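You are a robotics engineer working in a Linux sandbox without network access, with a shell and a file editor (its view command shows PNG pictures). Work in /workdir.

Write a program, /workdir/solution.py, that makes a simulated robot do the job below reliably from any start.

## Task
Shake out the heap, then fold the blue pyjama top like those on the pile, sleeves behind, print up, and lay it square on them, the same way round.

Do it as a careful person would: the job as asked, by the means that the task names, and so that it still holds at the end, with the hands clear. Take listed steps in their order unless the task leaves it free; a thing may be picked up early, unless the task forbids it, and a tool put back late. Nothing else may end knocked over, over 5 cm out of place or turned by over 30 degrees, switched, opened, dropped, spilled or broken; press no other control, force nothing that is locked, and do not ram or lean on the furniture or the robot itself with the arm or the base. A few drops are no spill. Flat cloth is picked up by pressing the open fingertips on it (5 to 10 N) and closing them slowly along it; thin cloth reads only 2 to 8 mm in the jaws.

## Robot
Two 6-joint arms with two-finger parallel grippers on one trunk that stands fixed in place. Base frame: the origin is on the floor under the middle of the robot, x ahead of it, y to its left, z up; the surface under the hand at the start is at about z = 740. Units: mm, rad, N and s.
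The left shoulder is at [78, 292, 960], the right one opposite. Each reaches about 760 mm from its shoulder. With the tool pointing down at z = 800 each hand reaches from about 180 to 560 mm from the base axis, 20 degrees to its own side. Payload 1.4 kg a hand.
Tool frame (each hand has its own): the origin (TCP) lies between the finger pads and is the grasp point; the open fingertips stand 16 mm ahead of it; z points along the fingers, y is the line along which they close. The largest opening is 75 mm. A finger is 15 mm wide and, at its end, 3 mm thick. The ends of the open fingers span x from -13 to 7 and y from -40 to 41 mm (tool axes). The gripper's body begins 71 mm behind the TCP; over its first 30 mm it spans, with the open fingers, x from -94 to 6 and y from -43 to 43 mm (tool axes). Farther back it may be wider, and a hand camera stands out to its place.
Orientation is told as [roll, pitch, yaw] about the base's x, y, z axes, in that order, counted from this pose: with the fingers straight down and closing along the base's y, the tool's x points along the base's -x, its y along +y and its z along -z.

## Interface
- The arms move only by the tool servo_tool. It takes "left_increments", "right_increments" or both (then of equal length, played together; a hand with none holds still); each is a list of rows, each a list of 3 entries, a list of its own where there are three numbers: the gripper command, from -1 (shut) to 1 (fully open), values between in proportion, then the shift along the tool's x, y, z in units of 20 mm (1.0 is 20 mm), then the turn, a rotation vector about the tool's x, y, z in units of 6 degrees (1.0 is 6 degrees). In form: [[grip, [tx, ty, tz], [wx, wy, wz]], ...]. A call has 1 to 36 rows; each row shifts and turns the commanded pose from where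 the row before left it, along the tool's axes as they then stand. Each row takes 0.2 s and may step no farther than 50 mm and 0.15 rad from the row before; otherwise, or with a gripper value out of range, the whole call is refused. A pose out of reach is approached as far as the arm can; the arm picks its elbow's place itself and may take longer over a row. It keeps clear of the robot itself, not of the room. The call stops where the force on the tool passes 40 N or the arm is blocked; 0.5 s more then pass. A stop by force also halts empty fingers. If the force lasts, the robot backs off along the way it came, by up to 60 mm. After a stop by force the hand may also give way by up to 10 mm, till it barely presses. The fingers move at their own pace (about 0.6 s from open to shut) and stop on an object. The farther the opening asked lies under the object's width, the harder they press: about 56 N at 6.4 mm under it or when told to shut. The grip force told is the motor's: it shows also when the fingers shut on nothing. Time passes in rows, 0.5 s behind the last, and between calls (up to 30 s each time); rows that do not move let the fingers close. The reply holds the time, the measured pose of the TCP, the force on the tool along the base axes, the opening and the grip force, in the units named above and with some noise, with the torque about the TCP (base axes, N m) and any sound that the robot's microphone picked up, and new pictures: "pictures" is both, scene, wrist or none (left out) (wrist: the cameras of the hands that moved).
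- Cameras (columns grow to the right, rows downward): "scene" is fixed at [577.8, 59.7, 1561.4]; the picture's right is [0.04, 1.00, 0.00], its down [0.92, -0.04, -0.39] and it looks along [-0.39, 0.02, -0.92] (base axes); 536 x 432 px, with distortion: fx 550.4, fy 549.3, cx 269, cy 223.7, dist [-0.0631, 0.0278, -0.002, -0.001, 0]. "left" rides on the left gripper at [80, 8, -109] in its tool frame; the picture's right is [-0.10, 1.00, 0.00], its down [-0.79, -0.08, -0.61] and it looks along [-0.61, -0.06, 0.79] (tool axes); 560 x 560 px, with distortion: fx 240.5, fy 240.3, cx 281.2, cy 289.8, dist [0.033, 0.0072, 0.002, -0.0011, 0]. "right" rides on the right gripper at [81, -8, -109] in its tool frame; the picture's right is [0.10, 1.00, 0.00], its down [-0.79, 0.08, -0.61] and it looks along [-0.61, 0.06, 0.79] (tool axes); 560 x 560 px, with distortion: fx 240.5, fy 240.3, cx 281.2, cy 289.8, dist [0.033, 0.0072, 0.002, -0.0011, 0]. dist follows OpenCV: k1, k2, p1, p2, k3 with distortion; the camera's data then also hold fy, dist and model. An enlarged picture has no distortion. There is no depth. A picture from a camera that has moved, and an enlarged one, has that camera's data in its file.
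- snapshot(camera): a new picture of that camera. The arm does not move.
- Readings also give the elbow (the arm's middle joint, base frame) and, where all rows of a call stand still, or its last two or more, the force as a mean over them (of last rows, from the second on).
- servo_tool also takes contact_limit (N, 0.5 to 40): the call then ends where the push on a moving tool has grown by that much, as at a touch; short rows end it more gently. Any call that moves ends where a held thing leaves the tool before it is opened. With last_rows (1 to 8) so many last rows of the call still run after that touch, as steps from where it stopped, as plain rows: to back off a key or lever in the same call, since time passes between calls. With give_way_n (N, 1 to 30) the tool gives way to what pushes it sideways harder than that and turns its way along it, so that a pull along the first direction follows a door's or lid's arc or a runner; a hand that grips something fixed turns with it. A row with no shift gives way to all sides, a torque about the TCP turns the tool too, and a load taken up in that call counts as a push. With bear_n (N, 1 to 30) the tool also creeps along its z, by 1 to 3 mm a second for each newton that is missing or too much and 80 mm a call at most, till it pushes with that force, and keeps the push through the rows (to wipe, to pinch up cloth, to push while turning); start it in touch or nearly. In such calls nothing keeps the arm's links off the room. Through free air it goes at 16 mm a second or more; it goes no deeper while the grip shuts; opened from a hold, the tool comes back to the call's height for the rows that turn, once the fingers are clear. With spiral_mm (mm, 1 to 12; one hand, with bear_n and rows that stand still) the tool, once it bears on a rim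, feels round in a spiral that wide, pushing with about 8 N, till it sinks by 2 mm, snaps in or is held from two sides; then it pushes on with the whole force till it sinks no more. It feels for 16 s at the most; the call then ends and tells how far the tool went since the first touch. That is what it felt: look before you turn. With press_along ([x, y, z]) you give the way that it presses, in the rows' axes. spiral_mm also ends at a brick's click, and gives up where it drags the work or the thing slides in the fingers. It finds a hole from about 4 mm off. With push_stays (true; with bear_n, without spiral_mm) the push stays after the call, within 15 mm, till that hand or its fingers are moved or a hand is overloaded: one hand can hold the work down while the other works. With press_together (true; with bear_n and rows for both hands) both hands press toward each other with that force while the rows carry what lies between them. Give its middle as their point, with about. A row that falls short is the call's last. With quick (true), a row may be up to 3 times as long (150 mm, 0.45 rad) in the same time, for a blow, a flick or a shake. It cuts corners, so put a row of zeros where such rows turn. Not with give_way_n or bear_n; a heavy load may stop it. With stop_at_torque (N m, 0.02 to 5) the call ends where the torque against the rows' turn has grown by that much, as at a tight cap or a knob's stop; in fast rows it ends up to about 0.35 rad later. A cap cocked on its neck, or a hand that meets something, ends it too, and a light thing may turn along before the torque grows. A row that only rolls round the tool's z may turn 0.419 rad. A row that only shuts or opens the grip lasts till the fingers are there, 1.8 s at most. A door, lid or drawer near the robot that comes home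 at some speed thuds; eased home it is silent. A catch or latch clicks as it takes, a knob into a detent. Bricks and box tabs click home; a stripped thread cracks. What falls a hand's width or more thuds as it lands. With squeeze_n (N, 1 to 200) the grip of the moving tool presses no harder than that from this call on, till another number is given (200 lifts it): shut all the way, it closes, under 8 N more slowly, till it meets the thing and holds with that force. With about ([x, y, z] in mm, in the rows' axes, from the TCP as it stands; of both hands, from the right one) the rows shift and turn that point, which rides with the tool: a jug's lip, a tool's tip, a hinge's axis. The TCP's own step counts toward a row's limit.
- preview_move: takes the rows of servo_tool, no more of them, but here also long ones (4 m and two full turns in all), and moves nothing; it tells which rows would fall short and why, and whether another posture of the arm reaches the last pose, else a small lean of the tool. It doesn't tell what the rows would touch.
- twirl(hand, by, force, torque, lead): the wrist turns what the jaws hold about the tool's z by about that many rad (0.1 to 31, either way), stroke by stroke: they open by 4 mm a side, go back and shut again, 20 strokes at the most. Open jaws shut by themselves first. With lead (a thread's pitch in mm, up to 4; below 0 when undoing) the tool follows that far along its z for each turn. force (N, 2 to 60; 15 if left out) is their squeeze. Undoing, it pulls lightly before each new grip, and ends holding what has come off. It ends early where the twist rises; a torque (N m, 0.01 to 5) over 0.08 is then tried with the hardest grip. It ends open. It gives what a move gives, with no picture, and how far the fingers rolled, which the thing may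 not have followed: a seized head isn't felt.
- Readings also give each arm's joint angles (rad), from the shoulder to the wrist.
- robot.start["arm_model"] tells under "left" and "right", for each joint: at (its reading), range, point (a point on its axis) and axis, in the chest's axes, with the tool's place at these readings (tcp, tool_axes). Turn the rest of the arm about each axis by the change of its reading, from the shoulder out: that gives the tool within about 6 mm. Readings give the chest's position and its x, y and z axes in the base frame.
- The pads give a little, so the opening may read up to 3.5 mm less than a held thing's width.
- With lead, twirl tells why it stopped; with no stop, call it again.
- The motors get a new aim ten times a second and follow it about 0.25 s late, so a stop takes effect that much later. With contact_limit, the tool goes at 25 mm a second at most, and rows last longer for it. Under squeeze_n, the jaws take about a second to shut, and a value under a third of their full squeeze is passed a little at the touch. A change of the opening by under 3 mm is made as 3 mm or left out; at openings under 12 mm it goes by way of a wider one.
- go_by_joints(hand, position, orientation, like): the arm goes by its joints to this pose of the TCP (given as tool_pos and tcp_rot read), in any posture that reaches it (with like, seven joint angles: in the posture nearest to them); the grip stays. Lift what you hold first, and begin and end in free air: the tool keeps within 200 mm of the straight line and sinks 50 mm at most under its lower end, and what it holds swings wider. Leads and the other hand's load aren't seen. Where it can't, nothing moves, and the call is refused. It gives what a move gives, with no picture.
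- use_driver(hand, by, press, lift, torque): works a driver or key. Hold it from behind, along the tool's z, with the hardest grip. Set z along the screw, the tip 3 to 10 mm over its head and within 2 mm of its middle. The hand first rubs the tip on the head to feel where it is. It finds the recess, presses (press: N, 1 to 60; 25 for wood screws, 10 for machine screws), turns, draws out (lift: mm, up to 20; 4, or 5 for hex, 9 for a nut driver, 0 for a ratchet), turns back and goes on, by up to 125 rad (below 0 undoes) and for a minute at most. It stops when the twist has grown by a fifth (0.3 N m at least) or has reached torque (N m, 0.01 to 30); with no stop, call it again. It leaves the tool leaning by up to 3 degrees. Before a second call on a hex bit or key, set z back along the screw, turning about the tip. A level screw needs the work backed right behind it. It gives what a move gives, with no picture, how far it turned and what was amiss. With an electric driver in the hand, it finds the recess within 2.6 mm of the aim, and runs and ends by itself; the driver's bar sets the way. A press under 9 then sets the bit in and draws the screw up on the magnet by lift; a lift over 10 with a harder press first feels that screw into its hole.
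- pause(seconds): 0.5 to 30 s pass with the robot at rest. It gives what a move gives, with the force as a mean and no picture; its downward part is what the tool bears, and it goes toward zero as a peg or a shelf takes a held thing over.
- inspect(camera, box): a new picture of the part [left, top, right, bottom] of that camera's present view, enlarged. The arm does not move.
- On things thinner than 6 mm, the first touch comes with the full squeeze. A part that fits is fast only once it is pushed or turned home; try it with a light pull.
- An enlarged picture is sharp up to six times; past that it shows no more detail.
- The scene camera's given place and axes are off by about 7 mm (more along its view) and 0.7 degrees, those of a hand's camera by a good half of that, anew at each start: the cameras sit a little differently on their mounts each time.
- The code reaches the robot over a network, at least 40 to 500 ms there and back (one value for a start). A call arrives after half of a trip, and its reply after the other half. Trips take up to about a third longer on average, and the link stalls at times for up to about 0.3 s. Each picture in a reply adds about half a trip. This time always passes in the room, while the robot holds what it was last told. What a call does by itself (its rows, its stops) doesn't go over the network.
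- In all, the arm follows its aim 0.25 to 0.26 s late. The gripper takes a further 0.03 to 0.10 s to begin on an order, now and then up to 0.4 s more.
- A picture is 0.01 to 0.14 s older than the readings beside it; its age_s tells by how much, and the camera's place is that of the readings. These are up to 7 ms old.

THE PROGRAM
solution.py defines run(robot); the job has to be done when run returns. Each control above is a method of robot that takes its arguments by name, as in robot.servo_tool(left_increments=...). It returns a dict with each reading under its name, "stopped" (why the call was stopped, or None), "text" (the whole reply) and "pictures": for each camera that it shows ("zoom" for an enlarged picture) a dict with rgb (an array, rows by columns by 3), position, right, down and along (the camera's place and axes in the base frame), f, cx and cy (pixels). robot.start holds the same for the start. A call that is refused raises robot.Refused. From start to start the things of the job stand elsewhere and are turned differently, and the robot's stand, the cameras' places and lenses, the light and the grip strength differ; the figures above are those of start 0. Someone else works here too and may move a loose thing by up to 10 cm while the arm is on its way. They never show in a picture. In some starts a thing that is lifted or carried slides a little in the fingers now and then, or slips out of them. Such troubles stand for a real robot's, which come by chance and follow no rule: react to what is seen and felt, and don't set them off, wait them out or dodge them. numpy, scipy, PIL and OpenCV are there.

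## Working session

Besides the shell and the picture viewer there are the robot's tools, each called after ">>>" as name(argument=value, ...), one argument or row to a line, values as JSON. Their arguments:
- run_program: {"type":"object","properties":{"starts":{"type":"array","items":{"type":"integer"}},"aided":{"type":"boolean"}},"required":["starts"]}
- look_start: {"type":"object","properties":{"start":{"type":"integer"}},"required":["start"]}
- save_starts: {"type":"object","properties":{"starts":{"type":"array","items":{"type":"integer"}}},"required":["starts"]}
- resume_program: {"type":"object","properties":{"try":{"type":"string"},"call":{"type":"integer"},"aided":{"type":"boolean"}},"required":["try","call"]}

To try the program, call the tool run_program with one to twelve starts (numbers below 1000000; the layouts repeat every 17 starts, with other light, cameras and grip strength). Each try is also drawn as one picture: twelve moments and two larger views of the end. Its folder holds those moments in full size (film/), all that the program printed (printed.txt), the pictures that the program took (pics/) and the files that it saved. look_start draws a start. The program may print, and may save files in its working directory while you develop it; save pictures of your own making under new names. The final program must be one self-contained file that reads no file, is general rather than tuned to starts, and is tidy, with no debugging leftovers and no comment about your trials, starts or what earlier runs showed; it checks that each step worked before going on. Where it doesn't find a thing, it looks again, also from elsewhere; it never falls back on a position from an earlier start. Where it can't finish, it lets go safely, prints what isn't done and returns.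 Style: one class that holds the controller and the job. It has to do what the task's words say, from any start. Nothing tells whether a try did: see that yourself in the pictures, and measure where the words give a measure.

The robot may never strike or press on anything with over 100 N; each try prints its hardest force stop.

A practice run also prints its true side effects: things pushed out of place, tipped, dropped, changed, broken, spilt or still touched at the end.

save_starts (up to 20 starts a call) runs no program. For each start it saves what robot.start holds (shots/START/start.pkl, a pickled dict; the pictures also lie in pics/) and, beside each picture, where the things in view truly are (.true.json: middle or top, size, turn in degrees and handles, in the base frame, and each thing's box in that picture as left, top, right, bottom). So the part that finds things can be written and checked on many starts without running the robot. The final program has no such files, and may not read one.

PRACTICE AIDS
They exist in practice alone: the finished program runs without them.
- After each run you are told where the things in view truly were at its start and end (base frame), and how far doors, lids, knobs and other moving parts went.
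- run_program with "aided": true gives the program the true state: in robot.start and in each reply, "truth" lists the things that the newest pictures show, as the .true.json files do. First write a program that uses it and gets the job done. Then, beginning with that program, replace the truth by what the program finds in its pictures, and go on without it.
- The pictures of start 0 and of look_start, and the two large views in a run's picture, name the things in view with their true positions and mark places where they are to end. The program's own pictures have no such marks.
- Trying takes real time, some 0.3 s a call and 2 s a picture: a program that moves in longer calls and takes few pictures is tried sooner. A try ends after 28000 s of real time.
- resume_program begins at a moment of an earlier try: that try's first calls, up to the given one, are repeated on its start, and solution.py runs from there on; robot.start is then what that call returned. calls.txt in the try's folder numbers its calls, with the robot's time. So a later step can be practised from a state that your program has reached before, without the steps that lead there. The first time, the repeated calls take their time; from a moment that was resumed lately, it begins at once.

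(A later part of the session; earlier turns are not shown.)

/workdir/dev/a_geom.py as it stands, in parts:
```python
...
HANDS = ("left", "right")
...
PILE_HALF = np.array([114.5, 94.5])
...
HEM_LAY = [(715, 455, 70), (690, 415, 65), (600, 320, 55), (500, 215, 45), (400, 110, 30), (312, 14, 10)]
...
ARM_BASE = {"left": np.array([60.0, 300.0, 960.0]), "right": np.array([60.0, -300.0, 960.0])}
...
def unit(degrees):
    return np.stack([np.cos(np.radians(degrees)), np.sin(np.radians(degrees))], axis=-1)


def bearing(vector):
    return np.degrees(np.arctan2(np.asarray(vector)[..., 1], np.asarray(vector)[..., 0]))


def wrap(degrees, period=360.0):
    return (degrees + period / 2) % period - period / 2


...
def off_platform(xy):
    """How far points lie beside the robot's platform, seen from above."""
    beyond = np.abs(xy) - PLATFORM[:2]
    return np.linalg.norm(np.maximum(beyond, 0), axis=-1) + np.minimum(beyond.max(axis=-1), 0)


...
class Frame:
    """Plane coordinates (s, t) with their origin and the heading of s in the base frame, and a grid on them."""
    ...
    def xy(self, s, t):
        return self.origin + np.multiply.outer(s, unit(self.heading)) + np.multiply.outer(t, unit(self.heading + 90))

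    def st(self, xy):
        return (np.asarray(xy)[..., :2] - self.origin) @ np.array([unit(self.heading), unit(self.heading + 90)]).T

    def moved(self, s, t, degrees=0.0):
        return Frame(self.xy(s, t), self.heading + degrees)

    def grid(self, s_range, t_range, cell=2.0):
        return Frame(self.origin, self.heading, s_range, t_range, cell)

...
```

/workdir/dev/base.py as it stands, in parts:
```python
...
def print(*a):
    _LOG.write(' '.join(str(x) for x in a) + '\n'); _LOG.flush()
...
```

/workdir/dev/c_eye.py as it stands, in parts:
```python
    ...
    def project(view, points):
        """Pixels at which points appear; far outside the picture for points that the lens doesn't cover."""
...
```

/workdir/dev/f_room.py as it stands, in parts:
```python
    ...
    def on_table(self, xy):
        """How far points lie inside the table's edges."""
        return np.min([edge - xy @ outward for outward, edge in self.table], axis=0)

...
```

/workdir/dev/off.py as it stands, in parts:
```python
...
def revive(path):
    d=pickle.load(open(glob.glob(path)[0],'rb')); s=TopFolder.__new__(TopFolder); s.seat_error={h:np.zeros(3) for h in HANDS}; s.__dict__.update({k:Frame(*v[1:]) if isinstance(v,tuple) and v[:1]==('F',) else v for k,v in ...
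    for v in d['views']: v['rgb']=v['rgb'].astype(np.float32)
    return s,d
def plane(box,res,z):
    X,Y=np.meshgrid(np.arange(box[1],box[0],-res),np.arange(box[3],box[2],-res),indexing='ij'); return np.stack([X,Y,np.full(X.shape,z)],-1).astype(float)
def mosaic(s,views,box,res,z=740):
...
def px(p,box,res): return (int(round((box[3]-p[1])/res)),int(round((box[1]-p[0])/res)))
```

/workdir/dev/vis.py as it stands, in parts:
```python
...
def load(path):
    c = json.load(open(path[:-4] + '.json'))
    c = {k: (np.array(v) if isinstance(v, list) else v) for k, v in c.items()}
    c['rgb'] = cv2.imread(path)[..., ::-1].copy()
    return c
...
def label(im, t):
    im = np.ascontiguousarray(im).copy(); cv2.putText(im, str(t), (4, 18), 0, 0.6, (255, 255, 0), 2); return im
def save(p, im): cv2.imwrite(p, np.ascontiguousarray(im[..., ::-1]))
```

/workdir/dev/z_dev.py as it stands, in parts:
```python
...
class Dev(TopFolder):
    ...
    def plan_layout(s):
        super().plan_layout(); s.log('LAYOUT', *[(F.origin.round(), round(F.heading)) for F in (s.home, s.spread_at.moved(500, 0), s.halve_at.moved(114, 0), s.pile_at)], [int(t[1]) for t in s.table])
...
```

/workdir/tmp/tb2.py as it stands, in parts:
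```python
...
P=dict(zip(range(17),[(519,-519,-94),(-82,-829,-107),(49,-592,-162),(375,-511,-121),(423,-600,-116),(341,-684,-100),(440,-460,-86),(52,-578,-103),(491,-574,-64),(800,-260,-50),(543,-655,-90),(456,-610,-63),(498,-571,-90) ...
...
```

View /workdir/runs/028_start3/film.png

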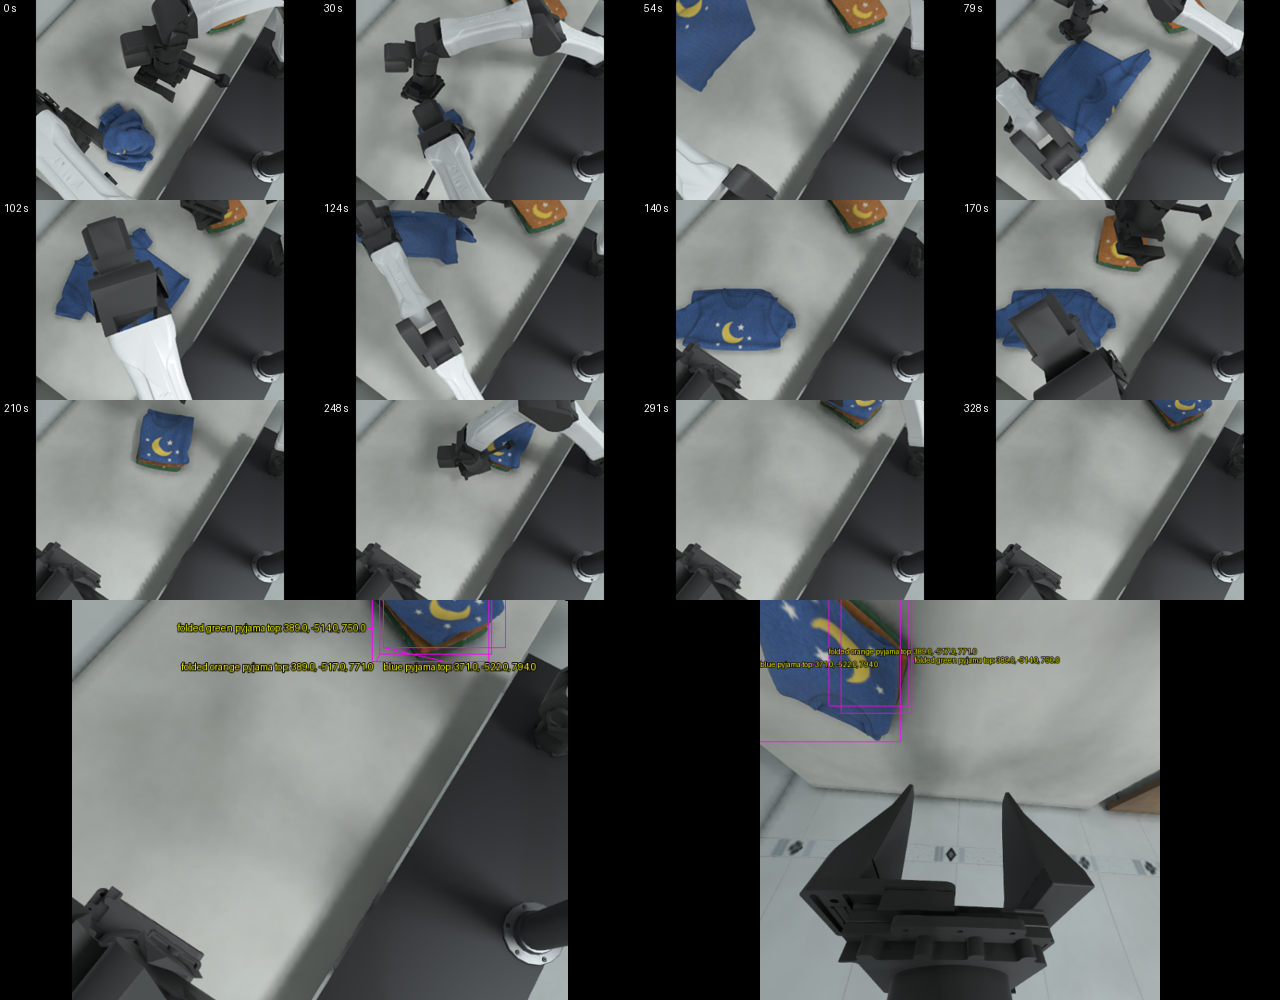

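```bash
cd /workdir; cat > tmp/trk2.py <<'E'
exec(open('/workdir/dev/off.py').read())
for dname in sorted(glob.glob(f'runs/{sys.argv[1]}_start*')):
    fs=sorted(glob.glob(dname+'/*_push.pkl')); prev=None; print(dname)
    for f in fs:
        d=pickle.load(open(f,'rb')); T=d['truth']; o,b=T['orange'],T['blue']; O=Frame(o['centre'],o['yaw']+90); pts=O.st(np.array([b['neck'],b['centre']]+b['own_corners'][2:])); tr=d['state']['track']
        p=d['state'].get('last_push')
        if prev is not None and p is not None:
            a,bb,c,e,R=p
            print('  first',prevO.st(bb).round(),'end',O.st(e).round(),'z %.0f len %.0f'%(e[2],np.linalg.norm(e-bb)),'turn %.0f'%wrap(O.heading-prevO.heading),'shift',(pts-prev).round().astype(int).tolist(),'***' if np.abs((pts-prev).mean(0)).max()>3.5 else '')
        prev,prevO=pts,O
print(T['blue'])
E
python3 tmp/trk2.py 028 | cut -c1-400
```

```text
runs/028_start0
  first [-136.    4.] end [-127.  -16.] z 749 len 125 turn 6 shift [[1, 1], [2, -1], [2, 0], [1, 1]] 
  first [ 66. -97.] end [ 62. -97.] z 762 len 94 turn 30 shift [[-1, 3], [-1, 1], [-1, 1], [0, 2]] 
  first [-69.  90.] end [-68.  95.] z 751 len 92 turn 28 shift [[1, -1], [0, -2], [0, -2], [0, -1]] 
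  first [ 12. 100.] end [ 4. 89.] z 751 len 160 turn -12 shift [[-1, -1], [-1, -2], [-1, -2], [0, -2]] 
  first [47. 99.] end [42. 91.] z 747 len 18 turn -2 shift [[0, 0], [0, 0], [0, 1], [-1, 0]] 
runs/028_start1
  first [-137.   59.] end [-116.   46.] z 748 len 39 turn -1 shift [[0, 0], [1, -1], [0, -2], [0, 0]] 
  first [ 91. -10.] end [120. -16.] z 750 len 40 turn 1 shift [[-1, 1], [-2, 1], [-2, 2], [-1, -2]] 
  first [-141.   30.] end [-119.   11.] z 749 len 159 turn 9 shift [[3, 1], [2, -2], [2, -3], [1, 1]] 
  first [-146.  -55.] end [-128.  -58.] z 752 len 60 turn 14 shift [[1, 0], [1, -1], [1, 0], [1, 0]] 
  first [-39.  91.] end [-32.  97.] z 749 len 160 turn 10 shift [[1, 0], [0, -1], [0, -2], [1, -1]] 
  first [35. 97.] end [24. 92.] z 749 len 160 turn -16 shift [[0, 0], [-1, -1], [-1, -1], [-2, -2]] 
  first [24. 94.] end [20. 90.] z 751 len 160 turn -3 shift [[-1, -2], [0, 0], [0, 0], [1, -3]] 
  first [-20.  90.] end [-19.  99.] z 752 len 125 turn 14 shift [[1, 3], [-2, -2], [-1, -3], [-1, 3]] 
  first [-88.  74.] end [-96. 112.] z 749 len 22 turn 14 shift [[2, -1], [-3, -5], [-1, -2], [-3, 1]] 
  first [-30.  83.] end [-40. 112.] z 750 len 31 turn 0 shift [[0, 0], [0, 0], [0, 0], [0, 0]] 
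  first [-76.  69.] end [-86. 109.] z 750 len 26 turn 2 shift [[2, 2], [0, 0], [0, 1], [1, 0]] 
runs/028_start10
  first [-130.   26.] end [-118.    9.] z 749 len 159 turn 8 shift [[2, 0], [2, -1], [2, 0], [1, -1]] 
  first [-123.  -56.] end [-107.  -57.] z 756 len 60 turn 13 shift [[2, 1], [2, -1], [1, -1], [2, 1]] 
  first [ 77. -91.] end [ 95. -86.] z 748 len 89 turn 22 shift [[-2, 3], [-2, 3], [-1, 3], [-2, 3]] 
  first [-36.  98.] end [-29.  96.] z 748 len 160 turn 43 shift [[0, -2], [0, -3], [0, -2], [0, -2]] 
  first [58. 90.] end [ 55. 101.] z 762 len 160 turn -33 shift [[-4, -7], [-3, -6], [-3, -6], [-4, -7]] ***
  first [-71.  89.] end [-71. 105.] z 757 len 58 turn 19 shift [[0, -1], [0, -1], [0, -1], [1, -1]] 
  first [-107.  -84.] end [-93. -76.] z 752 len 27 turn 2 shift [[1, 2], [0, 0], [1, 0], [0, 1]] 
runs/028_start12
  first [-127.    0.] end [-117.  -11.] z 750 len 125 turn 12 shift [[1, 0], [2, -1], [1, -1], [1, -1]] 
  first [-120.  -75.] end [-109.  -75.] z 758 len 90 turn 21 shift [[0, -1], [1, -2], [0, 0], [0, 0]] 
  first [-81.  80.] end [-84.  95.] z 750 len 92 turn 31 shift [[0, -2], [-1, -4], [1, -3], [2, -5]] 
  first [39. 83.] end [35. 92.] z 748 len 160 turn -28 shift [[0, -2], [0, -1], [-1, 0], [-1, -1]] 
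runs/028_start13
  first [-126.  -59.] end [-102.  -67.] z 757 len 89 turn 18 shift [[1, 2], [2, -1], [0, -2], [2, -1]] 
  first [-81.  91.] end [-61.  96.] z 753 len 124 turn 41 shift [[1, -3], [1, -4], [1, -3], [1, -2]] 
  first [41. 91.] end [24. 92.] z 750 len 161 turn -13 shift [[-1, 0], [-1, -1], [-2, -1], [-1, -2]] 
  first [-74.  95.] end [-72.  84.] z 761 len 126 turn 30 shift [[-1, -1], [-1, -2], [-1, -2], [0, -2]] 
runs/028_start16
  first [-113.  -72.] end [-121.  -78.] z 752 len 92 turn 25 shift [[1, 1], [1, 0], [0, 1], [1, 0]] 
  first [-76.  83.] end [-79.  83.] z 749 len 89 turn 27 shift [[0, 0], [1, -1], [1, -1], [1, -1]] 
  first [37. 80.] end [35. 82.] z 743 len 122 turn -28 shift [[0, -4], [0, -2], [0, -3], [-1, -3]] 
  first [23. 80.] end [ 5. 79.] z 750 len 162 turn 9 shift [[0, -2], [0, -2], [0, -2], [0, -1]] 
  first [  22. -114.] end [  15. -113.] z 750 len 160 turn -9 shift [[0, 2], [0, 3], [0, 2], [-1, 2]] 
  first [38. 81.] end [18. 86.] z 750 len 162 turn -12 shift [[-1, -2], [0, -3], [0, -3], [1, -3]] 
  first [10. 78.] end [-6. 76.] z 748 len 160 turn 17 shift [[0, -4], [0, -4], [-1, -4], [-1, -4]] ***
  first [65. 78.] end [58. 85.] z 752 len 59 turn -15 shift [[0, -1], [1, -2], [1, -2], [0, -1]] 
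  first [68. 75.] end [63. 81.] z 749 len 40 turn -9 shift [[-1, -3], [-1, -2], [-1, -1], [-2, -2]] 
  first [111.  39.] end [111.  50.] z 748 len 95 turn 24 shift [[-2, -4], [-2, -6], [-3, -11], [-1, -1]] ***
runs/028_start2
  first [110. -59.] end [109. -72.] z 750 len 91 turn -21 shift [[-6, 2], [-5, 1], [-6, 1], [-5, 1]] ***
  first [99. 67.] end [107.  79.] z 747 len 91 turn 6 shift [[-1, -1], [-1, -1], [-1, -1], [-2, -1]] 
  first [-129.  -30.] end [-123.  -30.] z 746 len 17 turn -1 shift [[0, 0], [0, 0], [-1, 0], [-1, 0]] 
  first [-128.  -19.] end [-119.  -15.] z 748 len 59 turn -4 shift [[0, 1], [0, 0], [0, 0], [1, -1]] 
  first [-132.   18.] end [-119.    3.] z 752 len 159 turn 11 shift [[4, 0], [4, -1], [5, -1], [4, 0]] ***
  first [-134.   27.] end [-116.   18.] z 751 len 158 turn 3 shift [[1, -1], [1, 1], [1, 1], [1, 0]] 
  first [-77.  84.] end [-66.  91.] z 751 len 90 turn 22 shift [[0, -1], [0, -2], [-1, -1], [0, -2]] 
  first [ 7. 88.] end [-0. 94.] z 750 len 159 turn -11 shift [[0, 0], [0, -2], [0, -2], [1, -1]] 
  first [22. 87.] end [ 6. 89.] z 750 len 160 turn 5 shift [[0, -2], [-1, -1], [1, -1], [0, -2]] 
  first [55. 90.] end [49. 88.] z 749 len 40 turn -9 shift [[-1, -2], [0, -1], [-1, -1], [0, -1]] 
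runs/028_start3
  first [118.  28.] end [123.  16.] z 750 len 125 turn -10 shift [[-5, 0], [-6, -1], [-6, -1], [-6, 0]] ***
  first [-118.   50.] end [-113.   12.] z 751 len 160 turn -5 shift [[2, 0], [1, -1], [1, -1], [2, -1]] 
  first [-116.  -27.] end [-105.  -40.] z 750 len 160 turn 35 shift [[1, -1], [2, -1], [2, 0], [1, 0]] 
  first [-26.  86.] end [-21.  92.] z 750 len 162 turn 38 shift [[0, 1], [0, 0], [-1, -1], [1, -1]] 
  first [ -61. -112.] end [-65. -98.] z 751 len 60 turn -15 shift [[-1, 0], [0, 2], [1, 2], [-1, 1]] 
  first [72. 84.] end [65. 90.] z 746 len 30 turn -5 shift [[1, -3], [0, -1], [0, -1], [0, -1]] 
runs/028_start4
  first [118.   6.] end [119.   5.] z 751 len 125 turn -23 shift [[-1, -1], [-2, -1], [-2, -3], [-3, 0]] 
  first [-117.   21.] end [-104.    4.] z 751 len 162 turn 23 shift [[3, 0], [4, 0], [3, -1], [4, -1]] 
  first [-115.   15.] end [-105.   -6.] z 749 len 160 turn 13 shift [[4, -3], [5, -6], [5, -11], [5, -3]] ***
  first [  80. -104.] end [ 84. -97.] z 757 len 60 turn 15 shift [[0, 3], [0, 1], [1, 1], [2, 1]] 
  first [-41.  82.] end [-25.  91.] z 754 len 124 turn 29 shift [[0, -3], [0, -3], [1, -4], [1, -3]] 
  first [88. 74.] end [75. 97.] z 754 len 124 turn -29 shift [[0, -2], [0, -4], [-1, -3], [0, -2]] 
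  first [  34. -108.] end [  34. -113.] z 749 len 19 turn 6 shift [[1, 0], [0, 2], [0, 1], [-1, 2]] 
runs/028_start5
  first [101.   7.] end [111.  -2.] z 756 len 153 turn -26 shift [[-7, -2], [-8, 1], [-7, 0], [-9, 0]] ***
  first [-137.    4.] end [-118.   -4.] z 749 len 161 turn 22 shift [[4, 1], [5, -1], [4, 0], [6, -1]] ***
  first [-133.   16.] end [-115.    6.] z 750 len 161 turn 12 shift [[4, -1], [5, -3], [4, -2], [3, -1]] ***
  first [-93.  88.] end [-91.  96.] z 759 len 156 turn 36 shift [[-1, 0], [0, -1], [0, -2], [0, -2]] 
  first [30. 99.] end [ 22. 113.] z 742 len 41 turn -2 shift [[1, -1], [0, 0], [1, 0], [0, 0]] 
  first [27. 97.] end [ 18. 102.] z 761 len 117 turn -11 shift [[-2, -2], [-1, -3], [-2, -3], [-1, -3]] 
  first [-78.  93.] end [-75. 107.] z 750 len 60 turn 22 shift [[0, -1], [0, -2], [1, -1], [-1, -1]] 
runs/028_start7
  first [112. -31.] end [117. -29.] z 751 len 40 turn -9 shift [[-2, 0], [-3, 0], [-3, 0], [-3, 0]] 
  first [101.  52.] end [114.  40.] z 751 len 90 turn 3 shift [[-2, 0], [-2, 0], [-1, 0], [-1, 0]] 
  first [-127.    6.] end [-118.   -6.] z 751 len 125 turn 15 shift [[2, 1], [1, 0], [1, 0], [2, 1]] 
  first [109.  -9.] end [118.  -6.] z 748 len 40 turn -3 shift [[-1, -1], [-1, -1], [-1, 0], [-2, 0]] 
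  first [-131.   47.] end [-117.   43.] z 749 len 59 turn 0 shift [[0, 0], [0, 1], [0, 0], [0, 0]] 
  first [107.   1.] end [118.   4.] z 750 len 40 turn 1 shift [[-1, 0], [-1, -1], [-1, 0], [-1, 0]] 
  first [-132.   46.] end [-118.   42.] z 749 len 59 turn 0 shift [[-1, -1], [0, 0], [0, 0], [-1, -1]] 
  first [105.  -1.] end [118.   4.] z 750 len 39 turn 1 shift [[0, 1], [0, 0], [0, 0], [0, 1]] 
  first [-132.   46.] end [-119.   43.] z 749 len 58 turn 0 shift [[0, -1], [0, 0], [0, 0], [1, -1]] 
  first [106.  24.] end [120.  26.] z 750 len 89 turn 13 shift [[-1, 1], [-1, -1], [-1, 0], [-1, 0]] 
  first [-93.  82.] end [-66.  99.] z 750 len 162 turn 51 shift [[0, -3], [1, -3], [0, -3], [1, -3]] 
  first [31. 85.] end [18. 98.] z 749 len 161 turn -3 shift [[0, 0], [0, -2], [0, -1], [0, -2]] 
  first [105.  33.] end [125.  23.] z 750 len 125 turn 0 shift [[-6, -3], [-6, -5], [-6, -4], [-6, -3]] ***
  first [100.  23.] end [124.  11.] z 750 len 160 turn -10 shift [[-4, -2], [-4, -1], [-4, -2], [-4, -1]] ***
  first [108. -65.] end [105. -83.] z 750 len 60 turn -12 shift [[-3, 0], [-4, 0], [-3, 1], [-3, 2]] 
runs/028_start8
  first [-136.  -68.] end [-119.  -67.] z 756 len 90 turn 19 shift [[1, 0], [1, 0], [1, 1], [0, 1]] 
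  first [  59. -109.] end [ 47. -97.] z 759 len 126 turn 33 shift [[0, 5], [0, 2], [-2, 2], [1, 1]] 
  first [14. 93.] end [-7. 97.] z 750 len 160 turn -10 shift [[0, -3], [-1, -2], [1, -2], [-1, -1]] 
  first [-8. 87.] end [-28.  94.] z 748 len 159 turn 29 shift [[-1, -1], [0, -2], [-1, -2], [1, -3]] 
  first [15. 92.] end [16. 92.] z 757 len 59 turn -4 shift [[0, -2], [-1, -1], [0, -1], [-1, -1]] 
{'name': 'blue pyjama top', 'centre': [483.0, -573.0, 797.0], 'corners': [[426.0, -680.0, 799.0], [613.0, -625.0, 786.0], [566.0, -460.0, 788.0], [365.0, -542.0, 821.0]], 'top_z': 831.0, 'own_corners': [[578.0, -556.0, 785.0], [607.0, -597.0, 783.0], [491.0, -536.0, 797.0], [496.0, -597.0, 783.0]], 'lies_open': 0.26, 'neck': [580.0, -534.0, 796.0]}
```

```bash
cd /workdir; cat > tmp/raw.py <<'E'
exec(open('/workdir/dev/off.py').read())
ims=[]
for a in sys.argv[3:]:
    k,i=a.split(':'); f=sorted(glob.glob(f'runs/{sys.argv[1]}_start{k}/[0-9]*_{sys.argv[2]}.pkl'))[int(i)]; s,d=revive(f); v=d['views'][0]; o=d['truth']['orange']['centre']
    u,w=s.project(v,np.array([[o[0],o[1],790.]])); r=int(240*170/np.linalg.norm(v['position']-o)); im=cv2.getRectSubPix((v['rgb'].clip(0,2)**0.8*235).clip(0,255).astype(np.uint8),(2*r,2*r),(float(u[0]),float(w[0])))
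    ims.append(label(cv2.resize(im,(400,400),interpolation=cv2.INTER_CUBIC),a+' top %d'%d['truth']['blue']['top_z']))
save('tmp/a.png',grid(ims,4))
E
python3 tmp/raw.py 028 push 0:-1 2:-1 3:-1 4:-1 5:-1 8:-1 10:-1 12:-1 13:-1 13:1 16:3 10:4
```

```text
(no output)
```

View /workdir/tmp/a.png

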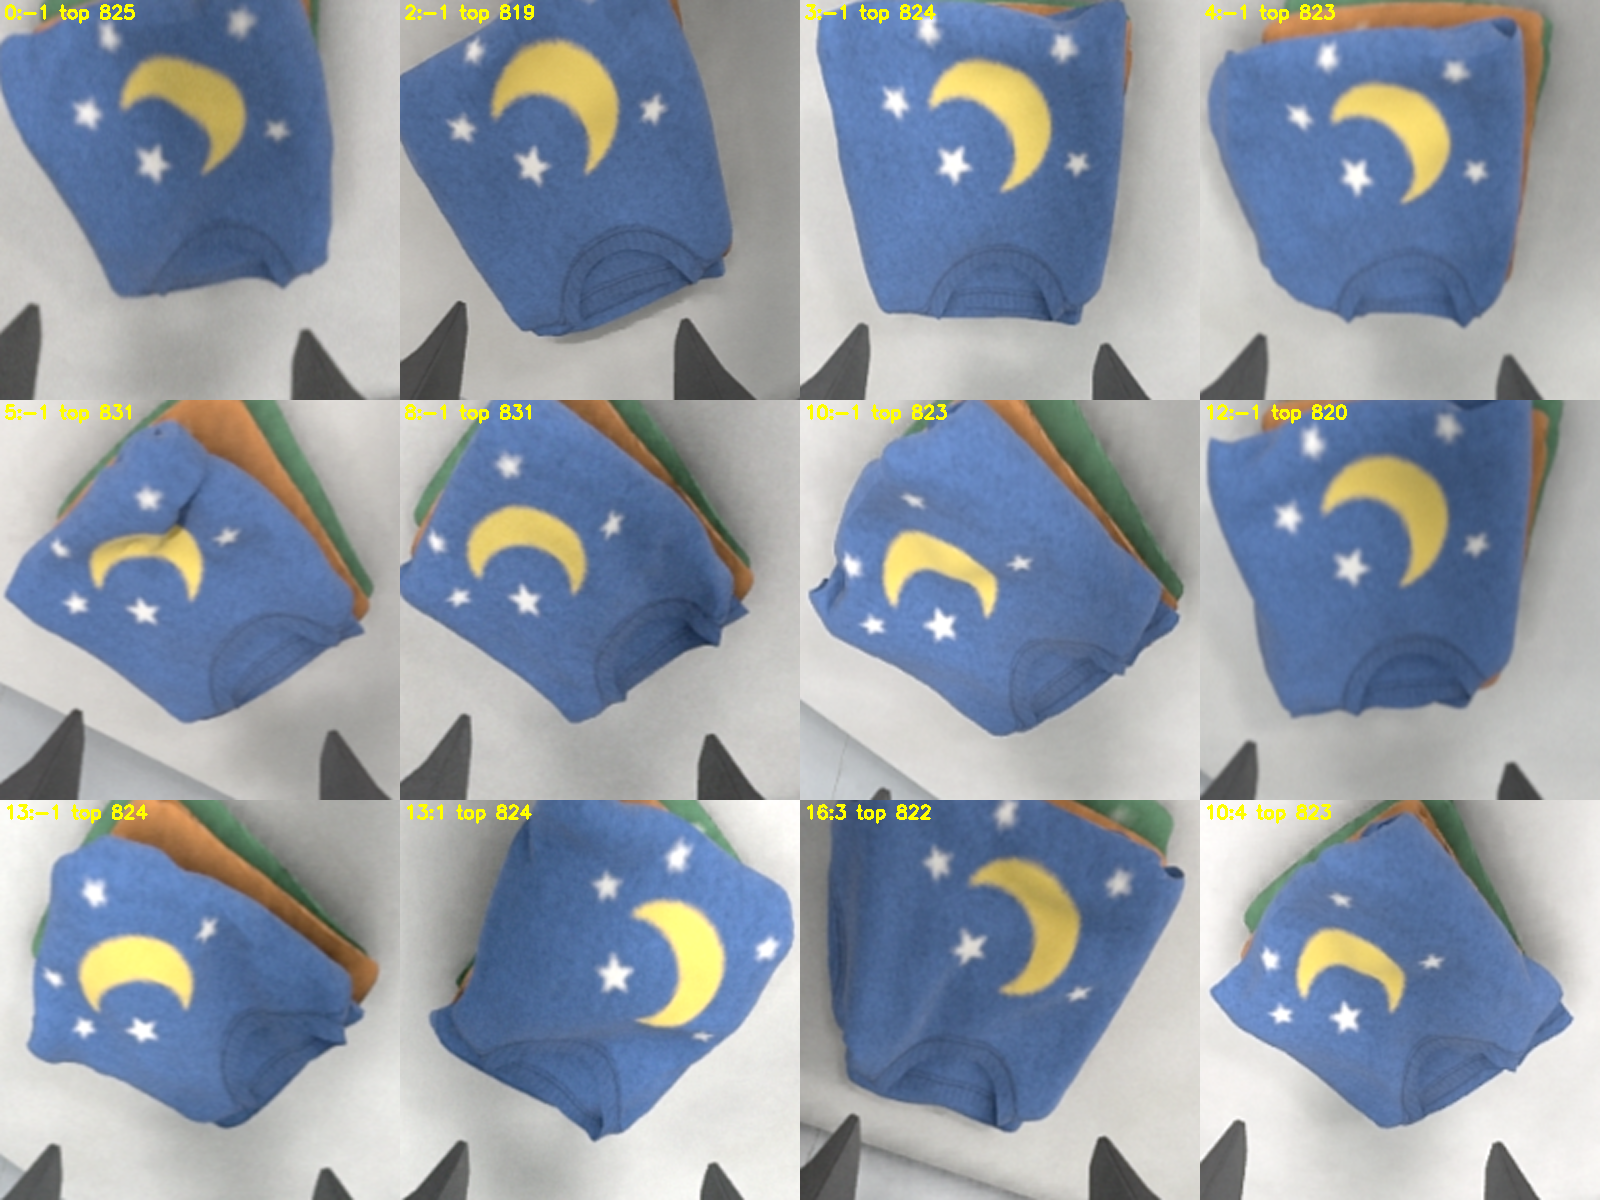

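```bash
cd /workdir; cat > tmp/op.py <<'E'
exec(open('/workdir/dev/off.py').read())
for dname in sorted(glob.glob(f'runs/{sys.argv[1]}_start*'),key=lambda k:int(k.split('start')[1].split('_')[0])):
    out=[]
    for n in ('flap','flat','hem','end','push'):
        for f in sorted(glob.glob(dname+f'/*_{n}.pkl'))[-1 if n=='push' else 0:]:
            b=pickle.load(open(f,'rb'))['truth'].get('blue')
            if b: out.append(f"{n} {b['lies_open']:.2f} top {b['top_z']:.0f} mid {b['centre'][2]:.0f}")
    print(dname.split('start')[1].rjust(3),' | '.join(out))
E
python3 tmp/op.py 028;  python3 tmp/op.py 024; grep -h "TRUE neck" runs/028_start*/log.txt | cut -c1-150
```

```text
  0 flap 0.70 top 768 mid 746 | flat 0.81 top 783 mid 746 | hem 0.51 top 777 mid 749 | end 0.28 top 827 mid 796 | push 0.27 top 825 mid 796
  1 flap 0.70 top 768 mid 746 | flat 0.88 top 771 mid 742 | hem 0.45 top 778 mid 740 | end 0.31 top 843 mid 797 | push 0.32 top 839 mid 794
  2 flap 0.69 top 770 mid 746 | flat 0.84 top 775 mid 745 | hem 0.51 top 773 mid 748 | end 0.29 top 818 mid 796 | push 0.29 top 819 mid 796
  3 flap 0.68 top 774 mid 747 | flat 0.87 top 773 mid 745 | hem 0.54 top 770 mid 747 | end 0.29 top 822 mid 794 | push 0.29 top 824 mid 794
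  4 flap 0.69 top 774 mid 747 | flat 0.78 top 775 mid 747 | hem 0.49 top 784 mid 749 | end 0.30 top 831 mid 795 | push 0.31 top 823 mid 786
  5 flap 0.68 top 768 mid 746 | flat 0.82 top 772 mid 746 | hem 0.54 top 770 mid 747 | end 0.28 top 834 mid 797 | push 0.27 top 831 mid 795
  7 flap 0.69 top 774 mid 746 | flat 0.81 top 782 mid 747 | hem 0.52 top 772 mid 748 | end 0.29 top 825 mid 797 | push 0.29 top 820 mid 794
  8 flap 0.67 top 768 mid 747 | flat 0.83 top 774 mid 746 | hem 0.52 top 773 mid 748 | end 0.27 top 831 mid 798 | push 0.26 top 831 mid 797
 10 flap 0.70 top 770 mid 746 | flat 0.74 top 778 mid 747 | hem 0.51 top 776 mid 750 | end 0.31 top 822 mid 795 | push 0.31 top 823 mid 794
 12 flap 0.57 top 772 mid 748 | flat 0.96 top 765 mid 744 | hem 0.47 top 775 mid 750 | end 0.29 top 825 mid 795 | push 0.29 top 820 mid 793
 13 flap 0.67 top 774 mid 747 | flat 0.77 top 776 mid 747 | hem 0.51 top 781 mid 749 | end 0.27 top 825 mid 798 | push 0.27 top 824 mid 797
 16 flap 0.69 top 774 mid 746 | flat 0.84 top 772 mid 745 | hem 0.43 top 774 mid 750 | end 0.30 top 823 mid 794 | push 0.30 top 822 mid 790
  1 
  2 
  3 flap 0.70 top 767 mid 746 | flat 0.84 top 769 mid 746 | hem 0.52 top 769 mid 748 | end 0.27 top 832 mid 798 | push 0.27 top 825 mid 796
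  5 flap 0.68 top 771 mid 747 | flat 0.80 top 776 mid 746 | hem 0.51 top 775 mid 748 | end 0.30 top 820 mid 794 | push 0.29 top 819 mid 793
  6 flap 0.68 top 769 mid 746 | flat 0.86 top 772 mid 745 | hem 0.52 top 770 mid 748 | end 0.29 top 829 mid 797 | push 0.29 top 830 mid 795
  7 
  8 flap 0.69 top 769 mid 746 | flat 0.84 top 769 mid 746 | hem 0.53 top 771 mid 748 | end 0.29 top 822 mid 796 | push 0.28 top 822 mid 796
  9 
 11 flap 0.69 top 772 mid 746 | flat 0.74 top 774 mid 747
 14 flap 0.68 top 768 mid 747 | flat 0.87 top 777 mid 746 | hem 0.55 top 773 mid 747 | end 0.31 top 825 mid 794 | push 0.31 top 823 mid 793
 15 flap 0.64 top 775 mid 746 | flat 0.84 top 766 mid 745 | hem 0.50 top 773 mid 749 | end 0.29 top 822 mid 796 | push 0.29 top 819 mid 795
 16 
TRUE neck [18.  7.] own [[321, -127], [350, 141], [89, 216], [130, -189]] top 783.0
TRUE neck [12. -2.] own [[47, -189], [20, 80], [125, 155], [107, -200]] top 777.0
TRUE neck [26. 15.] own [[376, -136], [386, 147], [123, 248], [137, -216]] top 771.0
TRUE neck [-12. 142.] own [[-67, -1], [36, 264], [117, 231], [-1, -67]] top 778.0
TRUE neck [39. 16.] own [[364, -113], [344, 158], [89, 155], [129, -170]] top 778.0
TRUE neck [13. 27.] own [[38, -146], [19, 86], [107, 248], [104, -114]] top 776.0
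TRUE neck [16.  7.] own [[433, -150], [434, 153], [92, 222], [119, -219]] top 765.0
TRUE neck [14. -5.] own [[7, -80], [43, 139], [110, 187], [124, -138]] top 775.0
TRUE neck [41. -8.] own [[387, -139], [380, 148], [106, 209], [107, -181]] top 776.0
TRUE neck [23.  2.] own [[40, -166], [16, 110], [136, 160], [138, -207]] top 781.0
TRUE neck [22.  7.] own [[359, -132], [371, 133], [123, 228], [83, -164]] top 772.0
TRUE neck [15. 13.] own [[24, -63], [55, 98], [104, 155], [124, -105]] top 774.0
TRUE neck [16.  4.] own [[356, -150], [353, 140], [89, 212], [99, -228]] top 775.0
TRUE neck [15. -5.] own [[26, -164], [45, 85], [95, 132], [111, -189]] top 773.0
TRUE neck [22. -2.] own [[403, -157], [365, 155], [105, 209], [115, -234]] top 773.0
TRUE neck [14. -2.] own [[22, -161], [26, 145], [111, 195], [121, -228]] top 770.0
TRUE neck [30.  6.] own [[363, -145], [357, 131], [110, 189], [128, -202]] top 775.0
TRUE neck [23.  3.] own [[96, -149], [9, 116], [86, 176], [141, -183]] top 784.0
TRUE neck [20. 10.] own [[362, -138], [363, 145], [112, 176], [90, -199]] top 772.0
TRUE neck [11.  0.] own [[21, -178], [22, 84], [76, 197], [94, -234]] top 770.0
TRUE neck [33.  4.] own [[399, -145], [378, 147], [95, 188], [98, -152]] top 782.0
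TRUE neck [17. -5.] own [[36, -169], [8, 114], [96, 131], [110, -239]] top 772.0
TRUE neck [ 9. -4.] own [[380, -149], [360, 147], [91, 216], [107, -202]] top 774.0
TRUE neck [12. -9.] own [[40, -164], [13, 115], [125, 178], [118, -207]] top 773.0
```

```bash
cd /workdir; cat > tmp/cov.py <<'E'
exec(open('/workdir/dev/off.py').read())
for dname in sorted(glob.glob(f'runs/{sys.argv[1]}_start*'),key=lambda k:int(k.split('start')[1].split('_')[0])):
    T=pickle.load(open(dname+'/track.pkl','rb')); f=lambda t:np.r_[t[3][:2]-(t[1][:2]+t[2][:2])/2,wrap(t[3][2]-t[1][2])].round().astype(int).tolist()
    n=len(glob.glob(dname+'/*_pile.pkl'))
    print(dname.split('start')[1].rjust(3),'home',f(T[0]),'fetch',f(T[n-2]),'left',f(T[n-1]),'| cov',*[f(t) for t in T[n:]],' TRUE off',np.r_[T[-1][1][:2]-T[0][1][:2],wrap(T[-1][1][2]-T[0][1][2])],np.r_[T[-1][2][:2]-T[0][2][:2],wrap(T[-1][2][2]-T[0][2][2])])
E
python3 tmp/cov.py 028; grep -h "pile score" runs/028_start{2,16,7}/log.txt | awk '{printf "%s/%s ",$3,$4}'
```

```text
  0 home [-20, 5, 0] fetch [-12, 5, 1] left [3, 13, 1] | cov [-14, 11, 1] [-11, 6, 3] [-14, 1, 5] [-27, -4, 4] [-19, 2, 5] [-22, 4, 4]  TRUE off [19. 10. -3.] [20.  5. -3.]
  1 home [-4, -1, 2] fetch [-7, 6, 1] left [7, 25, 1] | cov [-12, 22, -6] [-11, 20, -4] [-13, 23, -4] [-18, 16, -6] [-19, 15, 0] [-27, 15, 5] [-22, 20, 4] [-21, 17, 5] [-28, 7, 12] [-34, -6, 12] [-39, -9, 12] [-33, -9, 13]  TRUE off [ 38.   1. -13.] [ 54.  15. -18.]
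  2 home [-8, 2, 0] fetch [-7, 1, 0] left [-15, 2, 0] | cov [-13, 4, 5] [-5, 14, 5] [-10, 14, 5] [-12, 13, 5] [-11, 13, 5] [-15, 10, 6] [-15, 8, 3] [-18, 9, 4] [-19, 10, 4] [-16, 8, 4] [-18, 8, 3]  TRUE off [ -1. -49.   3.] [ -3. -58.   8.]
  3 home [-2, -4, 0] fetch [2, -2, -1] left [-7, 15, 0] | cov [1, -2, 1] [-5, 3, 0] [-6, 1, 0] [-6, -11, -1] [-6, -13, 0] [-7, -12, 0] [-7, -13, 0]  TRUE off [14. -6.  3.] [ 15. -12.   5.]
  4 home [1, 3, 0] fetch [7, 1, 0] left [2, 6, 0] | cov [1, -3, 3] [4, 2, 4] [-5, -3, 2] [-6, -10, 1] [1, -16, 3] [4, -15, -4] [-5, -12, 1] [-3, -13, 0]  TRUE off [ 7. 19. -5.] [ 10.  11. -10.]
  5 home [5, 6, 1] fetch [5, 11, 0] left [-13, 13, 1] | cov [-5, 12, 3] [-1, 23, 4] [-8, 16, 4] [-6, 6, 6] [-8, -2, 5] [3, -6, 5] [-2, -5, 3] [-2, -3, 7]  TRUE off [ 16. -22.  -1.] [ 23. -17.  -2.]
  7 home [6, 6, 2] fetch [2, 7, 1] left [-4, 10, 1] | cov [-5, 3, 4] [-12, 8, 4] [-12, 5, 5] [-11, 3, 4] [-12, 5, 4] [-11, 4, 4] [-13, 6, 4] [-13, 5, 3] [-13, 5, 4] [-11, 3, 3] [-20, -2, 4] [-1, -18, 4] [-5, -14, 4] [-9, -17, 6] [-11, -16, 5] [-19, -11, 4]  TRUE off [10. 39.  4.] [14. 37.  7.]
  8 home [-16, -5, 1] fetch [-13, -1, 0] left [-20, 0, 0] | cov [-18, 4, -2] [-17, -8, -1] [-13, -6, 1] [-24, -4, -1] [-15, -11, -2] [-19, -15, -1]  TRUE off [ 6. 12. -8.] [ 10.  20. -10.]
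 10 home [5, 0, 1] fetch [6, 8, 0] left [8, 13, 0] | cov [1, 13, 3] [4, 10, 2] [5, 0, 1] [3, 2, 4] [7, -9, 4] [2, -9, 2] [5, -22, 3] [6, -19, 3]  TRUE off [-6. -6. -7.] [ 0.  3. -9.]
 12 home [-9, 2, 0] fetch [-1, 4, 1] left [-16, 5, 1] | cov [-10, 4, 2] [-10, -4, 2] [-9, -15, 1] [-12, -18, 4] [-10, -13, 3]  TRUE off [ -1.   9. -11.] [ -3.  13. -14.]
 13 home [5, 1, 2] fetch [5, 5, 0] left [13, 12, -1] | cov [-2, 8, 1] [2, -4, 4] [2, -9, 2] [4, 3, 0] [4, -10, 6]  TRUE off [14. 12.  3.] [12.  9.  0.]
 16 home [-12, 0, 2] fetch [1, -7, 1] left [0, 15, 1] | cov [-2, -15, -1] [-7, -14, 0] [-1, -15, 1] [-12, -14, 1] [-13, -13, 2] [-11, -13, 0] [-10, -11, 0] [-14, -15, 1] [-17, -15, 1] [-17, -10, 1] [-31, -25, 4]  TRUE off [-7. -9.  7.] [  0. -10.   4.]
0.73/644 0.72/637 0.91/660 0.88/706 0.87/583 0.81/597 0.83/591 0.81/573 0.81/575 0.78/577 0.84/559 0.89/557 0.81/560 0.8/564 0.82/572 0.84/660 0.83/666 0.91/654 0.86/714 0.81/564 0.81/549 0.78/510 0.79/533 0.77/507 0.82/537 0.76/538 0.79/514 0.79/513 0.78/532 0.73/543 0.8/675 0.81/659 0.88/656 0.92/659 0.87/685 0.87/629 0.87/638 0.88/630 0.86/632 0.87/629 0.9/627 0.89/628 0.9/630 0.89/629 0.89/625 0.85/628 0.83/592 0.82/571 0.75/585 0.72/600 0.66/598 
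```

```bash
cd /workdir; for s in 2 7 16 1; do echo == $s; grep -E "^LAYOUT|^pile at|^push to" runs/028_start$s/log.txt | paste -sd' ' | sed 's/pile at/\npile at/g' | cut -c1-170; done
```

```text
== 2
LAYOUT (array([  43., -586.]), -72) (array([500., -25.]), -1) (array([485.,  66.]), -70) (array([ 450., -240.]), -68) [823, 596, -115, 533] 
pile at [ 447.2 -244.4] -65 off [-198.9  490.6] 7 push to [ 434.8 -185.9] -86 
pile at [ 452.2 -186.4] -86 off [-252.5  513.5] -15 push to [ 410.1 -110.5] -79 
pile at [394.7 -99.8] -80 off [-352.7  485.8] -8 push to [ 422.9 -183.7] -85 
pile at [ 397.9 -111.4] -81 off [-340.6  485.2] -10 push to [ 411.1 -167.6] -87 
pile at [ 410.2 -155.1] -85 off [-295.3  483.4] -14 push to [ 374.1 -310.6] -82 
pile at [ 402.3 -296.1] -73 off [-163.8  431.8] -2 push to [ 384.8 -454.7] -77 
pile at [ 407.2 -436.8] -73 off [-28.6 392.6] -1 push to [ 346.3 -496. ] -63 
pile at [ 352.  -498.6] -50 off [ 12.9 321. ] 22 push to [ 214.  -564.3] -65 
pile at [ 212.4 -582.6] -61 off [ 49.2 162.1] 11 push to [  54.2 -596.8] -67 
pile at [  63.6 -633.7] -56 off [51.4  4.8] 16 push to [  26.9 -636.1] -61 
pile at [  31.2 -633.8] -66 off [ 41.4 -26. ] 6
== 7
LAYOUT (array([  55., -571.]), -11) (array([500., -25.]), -1) (array([500., 126.]), -55) (array([ 450., -195.]), -64) [822, 698, -117, 518] 
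pile at [ 452.5 -198.3] -52 off [315.4 444.4] -40 push to [ 435. -166.] -56 
pile at [ 434.6 -158.5] -61 off [289.9 479.9] -49 push to [ 364.1 -102.8] -59 
pile at [366.8 -91.6] -57 off [210.1 532. ] -46 push to [ 408.5 -207.1] -50 
pile at [ 427.2 -181.9] -43 off [287.3 455.5] -31 push to [ 401.5 -151.3] -42 
pile at [ 396.1 -141.6] -46 off [248.8 488.8] -35 push to [ 414.3 -198.1] -49 
pile at [ 416.2 -183.5] -46 off [276.9 451.7] -35 push to [ 393.9 -153.4] -42 
pile at [ 387.3 -139.9] -45 off [239.8 488.7] -34 push to [ 406.6 -196. ] -48 
pile at [ 407.2 -180.2] -46 off [267.4 453.2] -34 push to [ 384.6 -150.2] -41 
pile at [ 379.2 -138.9] -44 off [231.7 488.1] -32 push to [ 399.9 -194.5] -46 
pile at [ 401.5 -180.8] -45 off [261.9 451.5] -34 push to [ 343.3 -130.2] -30 
pile at [ 327.7 -122.2] -31 off [177.9 494.3] -20 push to [ 335.1 -257.4] -5 
pile at [ 356.2 -249.9] 20 off [231.3 374.8] 31 push to [ 344.3 -408.2] 14 
pile at [ 363.9 -417. ] 17 off [272.  212.5] 28 push to [ 261.1 -487.9] 15 
pile at [ 237.9 -489.4] 19 off [163.  116.5] 30 push to [ 103.7 -570. ] 8 
pile at [  80.3 -562.4] 8 off [23.  13.6] 20 push to [  41.7 -562.2] -6 
pile at [  42.7 -549.6] -5 off [-16.3  18.6] 7
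== 16
LAYOUT (array([  -7., -596.]), -37) (array([545., -55.]), 1) (array([485.,   6.]), -70) (array([ 450., -300.]), -69) [877, 551, -172, 577] 
pile at [ 455.7 -311.3] -62 off [194.5 506.7] -24 push to [ 495.2 -356.2] -41 
pile at [ 507.6 -343.9] -36 off [255.6 512.4] 1 push to [ 488.3 -395.9] -14 
pile at [ 495.8 -394.2] -8 off [276.8 465.2] 29 push to [ 449.8 -491.2] -29 
pile at [ 446.  -481.4] -36 off [290.1 365.7] 1 push to [ 317.3 -575.8] -32 
pile at [ 333.  -588.9] -26 off [265.7 211.7] 11 push to [ 357.5 -431.2] -30 
pile at [ 375.3 -439.1] -37 off [208.3 356.4] 1 push to [ 236.4 -516.1] -43 
pile at [ 239.6 -528.6] -49 off [154.8 202.9] -12 push to [ 103.8 -609.7] -41 
pile at [ 124.5 -625.2] -31 off [122.   56.2] 6 push to [  73.6 -650.2] -38 
pile at [  71.5 -646.9] -46 off [93.1  6.8] -9 push to [  34.3 -654.8] -50 
pile at [  32.1 -651.7] -55 off [ 64.7 -20.9] -18 push to [ -11.9 -611.2] -35 
pile at [ -28.8 -630.9] -28 off [  3.7 -41.3] 9
== 1
LAYOUT (array([ -88., -829.]), -15) (array([ 500., -235.]), 10) (array([ 440., -114.]), -107) (array([ 420., -390.]), -84) [338, -270, 805, 973] 
pile at [ 431.5 -372.8] -80 off [379.6 577.3] -65 push to [ 422.9 -411.8] -81 
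pile at [ 429.8 -388.3] -79 off [382.  561.9] -63 push to [ 423.1 -349. ] -78 
pile at [ 419.5 -318.7] -78 off [353.7 626.3] -63 push to [ 417.7 -475.2] -68 
pile at [ 422.4 -450.8] -71 off [391.6 499.7] -55 push to [ 440.4 -484.9] -57 
pile at [ 429.1 -468.7] -51 off [402.7 484.2] -36 push to [ 324.9 -587.6] -59 
pile at [ 334.5 -602.8] -36 off [347.1 329.8] -21 push to [ 197.2 -647.8] -57 
pile at [ 206.5 -665.6] -53 off [240.4 235.3] -38 push to [  54.4 -682.5] -68 
pile at [  58.1 -709.1] -55 off [108.8 153.9] -40 push to [ -54.  -755.5] -45 
pile at [ -58.5 -771.2] -34 off [12.9 63.2] -19 push to [ -88.8 -829.5] -14 
pile at [ -69.3 -813.4] -20 off [13.7 19.6] -4 push to [ -80.3 -829.8] -19 
pile at [ -74.1 -816.5] -20 off [ 9.9 15.4] -5 push to [ -80.3 -831.9] -16 
pile at [ -71.1 -829.3] -17 off [16.2  3.8] -2
```

```bash
cd /workdir; cat > tmp/pfit.py <<'E'
exec(open('/workdir/dev/off.py').read())
D=[]
for dname in sorted(glob.glob('runs/028_start*')):
    T=pickle.load(open(dname+'/track.pkl','rb')); n=len(glob.glob(dname+'/*_pile.pkl')); err=(T[0][3][:2]-T[0][1][:2]+T[n-2][3][:2]-T[n-2][1][:2])/2
    for (_,o0,g0,q0),(p,o1,g1,q1) in zip(T,T[1:]):
        if p is None or np.linalg.norm(g1-g0)<10: continue
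        a,b,c,e,R=p; m=lambda o,g:np.r_[(o[:2]+g[:2])/2,o[2]+wrap(g[2]-o[2])/2]
        D.append((m(o0,g0),m(o1,g1),a[:2],b[:2],c[:2],e[:2],err))
def sim(d,rho,beta,k,rad,use_e=True):
    x0,x1,a,b,c,e,err=d; x=x0.copy(); side=round(wrap(bearing(b-a)-x[2])/90)%4
    end=e if use_e else c
    for p in np.r_[np.linspace(a,b,8),np.linspace(b,end,30)]-k*err:
        n=unit(x[2]+90*side); t=unit(x[2]+90*side+90); r=p-x[:2]; pen=r@n+PILE_HALF[side%2]+rad
        if pen>0 and 'last' in locals():
            v=p-last; v=v*min(1,pen/max(v@n,1e-6)); rn,rt=r@n,r@t; J=np.array([-rt,rn]); A=np.eye(2)+np.outer(J,J)/rho**2+np.diag([0,beta])
            F=np.linalg.solve(A,[pen,v@t]); x[:2]+=F[0]*n+F[1]*t; x[2]+=np.degrees(J@F/rho**2)
        last=p
    r=x-x1; n=unit(x0[2]+90*side); return np.array([r[:2]@n,r[:2]@(-n[1],n[0]),wrap(r[2])])
for beta0 in (0,None):
  for use_e in (True,False):
    f=least_squares(lambda p:np.concatenate([sim(d,p[0],p[1] if beta0 is None else 0,p[2],p[3],use_e)*(1,1,2) for d in D]),[95,.3,1,2],loss='soft_l1',f_scale=8,x_scale=[10,.1,.3,2])
    R=np.array([sim(d,f.x[0],f.x[1] if beta0 is None else 0,*f.x[2:],use_e) for d in D]); print(beta0,use_e,f.x.round(2).tolist(),R.mean(0),R.std(0),len(D))
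E
OMP_NUM_THREADS=1 python3 tmp/pfit.py
```

```text
0 True [75.7, -6.13, 0.69, -2.79] [-0.4 -2.7 -0.3] [ 7.9 10.3  5.4] 88
0 False [77.28, 10.98, 0.65, -3.63] [ 1.8 -3.2  0. ] [15.2 11.3  6.1] 88
None True [76.03, 0.3, 0.69, -1.61] [ 0.4 -2.3 -0.3] [8.  8.9 5.2] 88
None False [76.94, 0.35, 0.66, -2.21] [ 2.6 -2.6 -0. ] [15.2  9.8  6. ] 88
```

```bash
cd /workdir; cat > tmp/laymap.py <<'E'
exec(open('/workdir/dev/off.py').read())
LY=pickle.load(open('tmp/layouts.pkl','rb')); ims=[]
for k in eval(sys.argv[1]):
    s,d=revive(f'tmp/sv{k}.pkl'); s.table=LY[k]['table']; h=LY[k]['home']; s.home=Frame(h,h[2]); s.plan_layout()
    box=(-300,1000,-1100,600); res=3; im=mosaic(s,d['views'],box,res).copy(); P=plane(box,res,740)
    im[np.abs(s.on_table(P[...,:2]))<3]=(255,0,0); im[np.abs(off_platform(P[...,:2]))<2]=(0,0,0)
    for hnd in HANDS: im[np.abs(np.linalg.norm(P[...,:2]-ARM_BASE[hnd][:2],axis=2)-640)<1.5]=(120,120,120)
    def poly(F,pts,c): cv2.polylines(im,[np.array([px(F.xy(*p),box,res) for p in pts])],True,c,1)
    shirt=[(0,53),(50,155),(110,230),(180,200),(175,155),(430,155)]; shirt=shirt+[(a,-b) for a,b in shirt[::-1]]
    poly(s.spread_at.moved(HEM_LAY[-1][0]+420,0,180),shirt,(0,0,255)); poly(s.halve_at.moved(228,0,180),[(min(a,220),b) for a,b in shirt],(0,160,160)); poly(s.spread_at,[(345,250),(345,-250),(630,-155),(630,155)],(160,0,160))
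    for F in (s.home,s.pile_at): poly(F,[(114,94),(130,0),(114,-94),(-114,-94),(-114,94)],(200,100,0))
    ims.append(label(im,str(k)))
save('tmp/a.png',grid(ims,3))
E
OMP_NUM_THREADS=1 python3 tmp/laymap.py '[1,9,2,7,16,10]'
```

```text
(no output)
```

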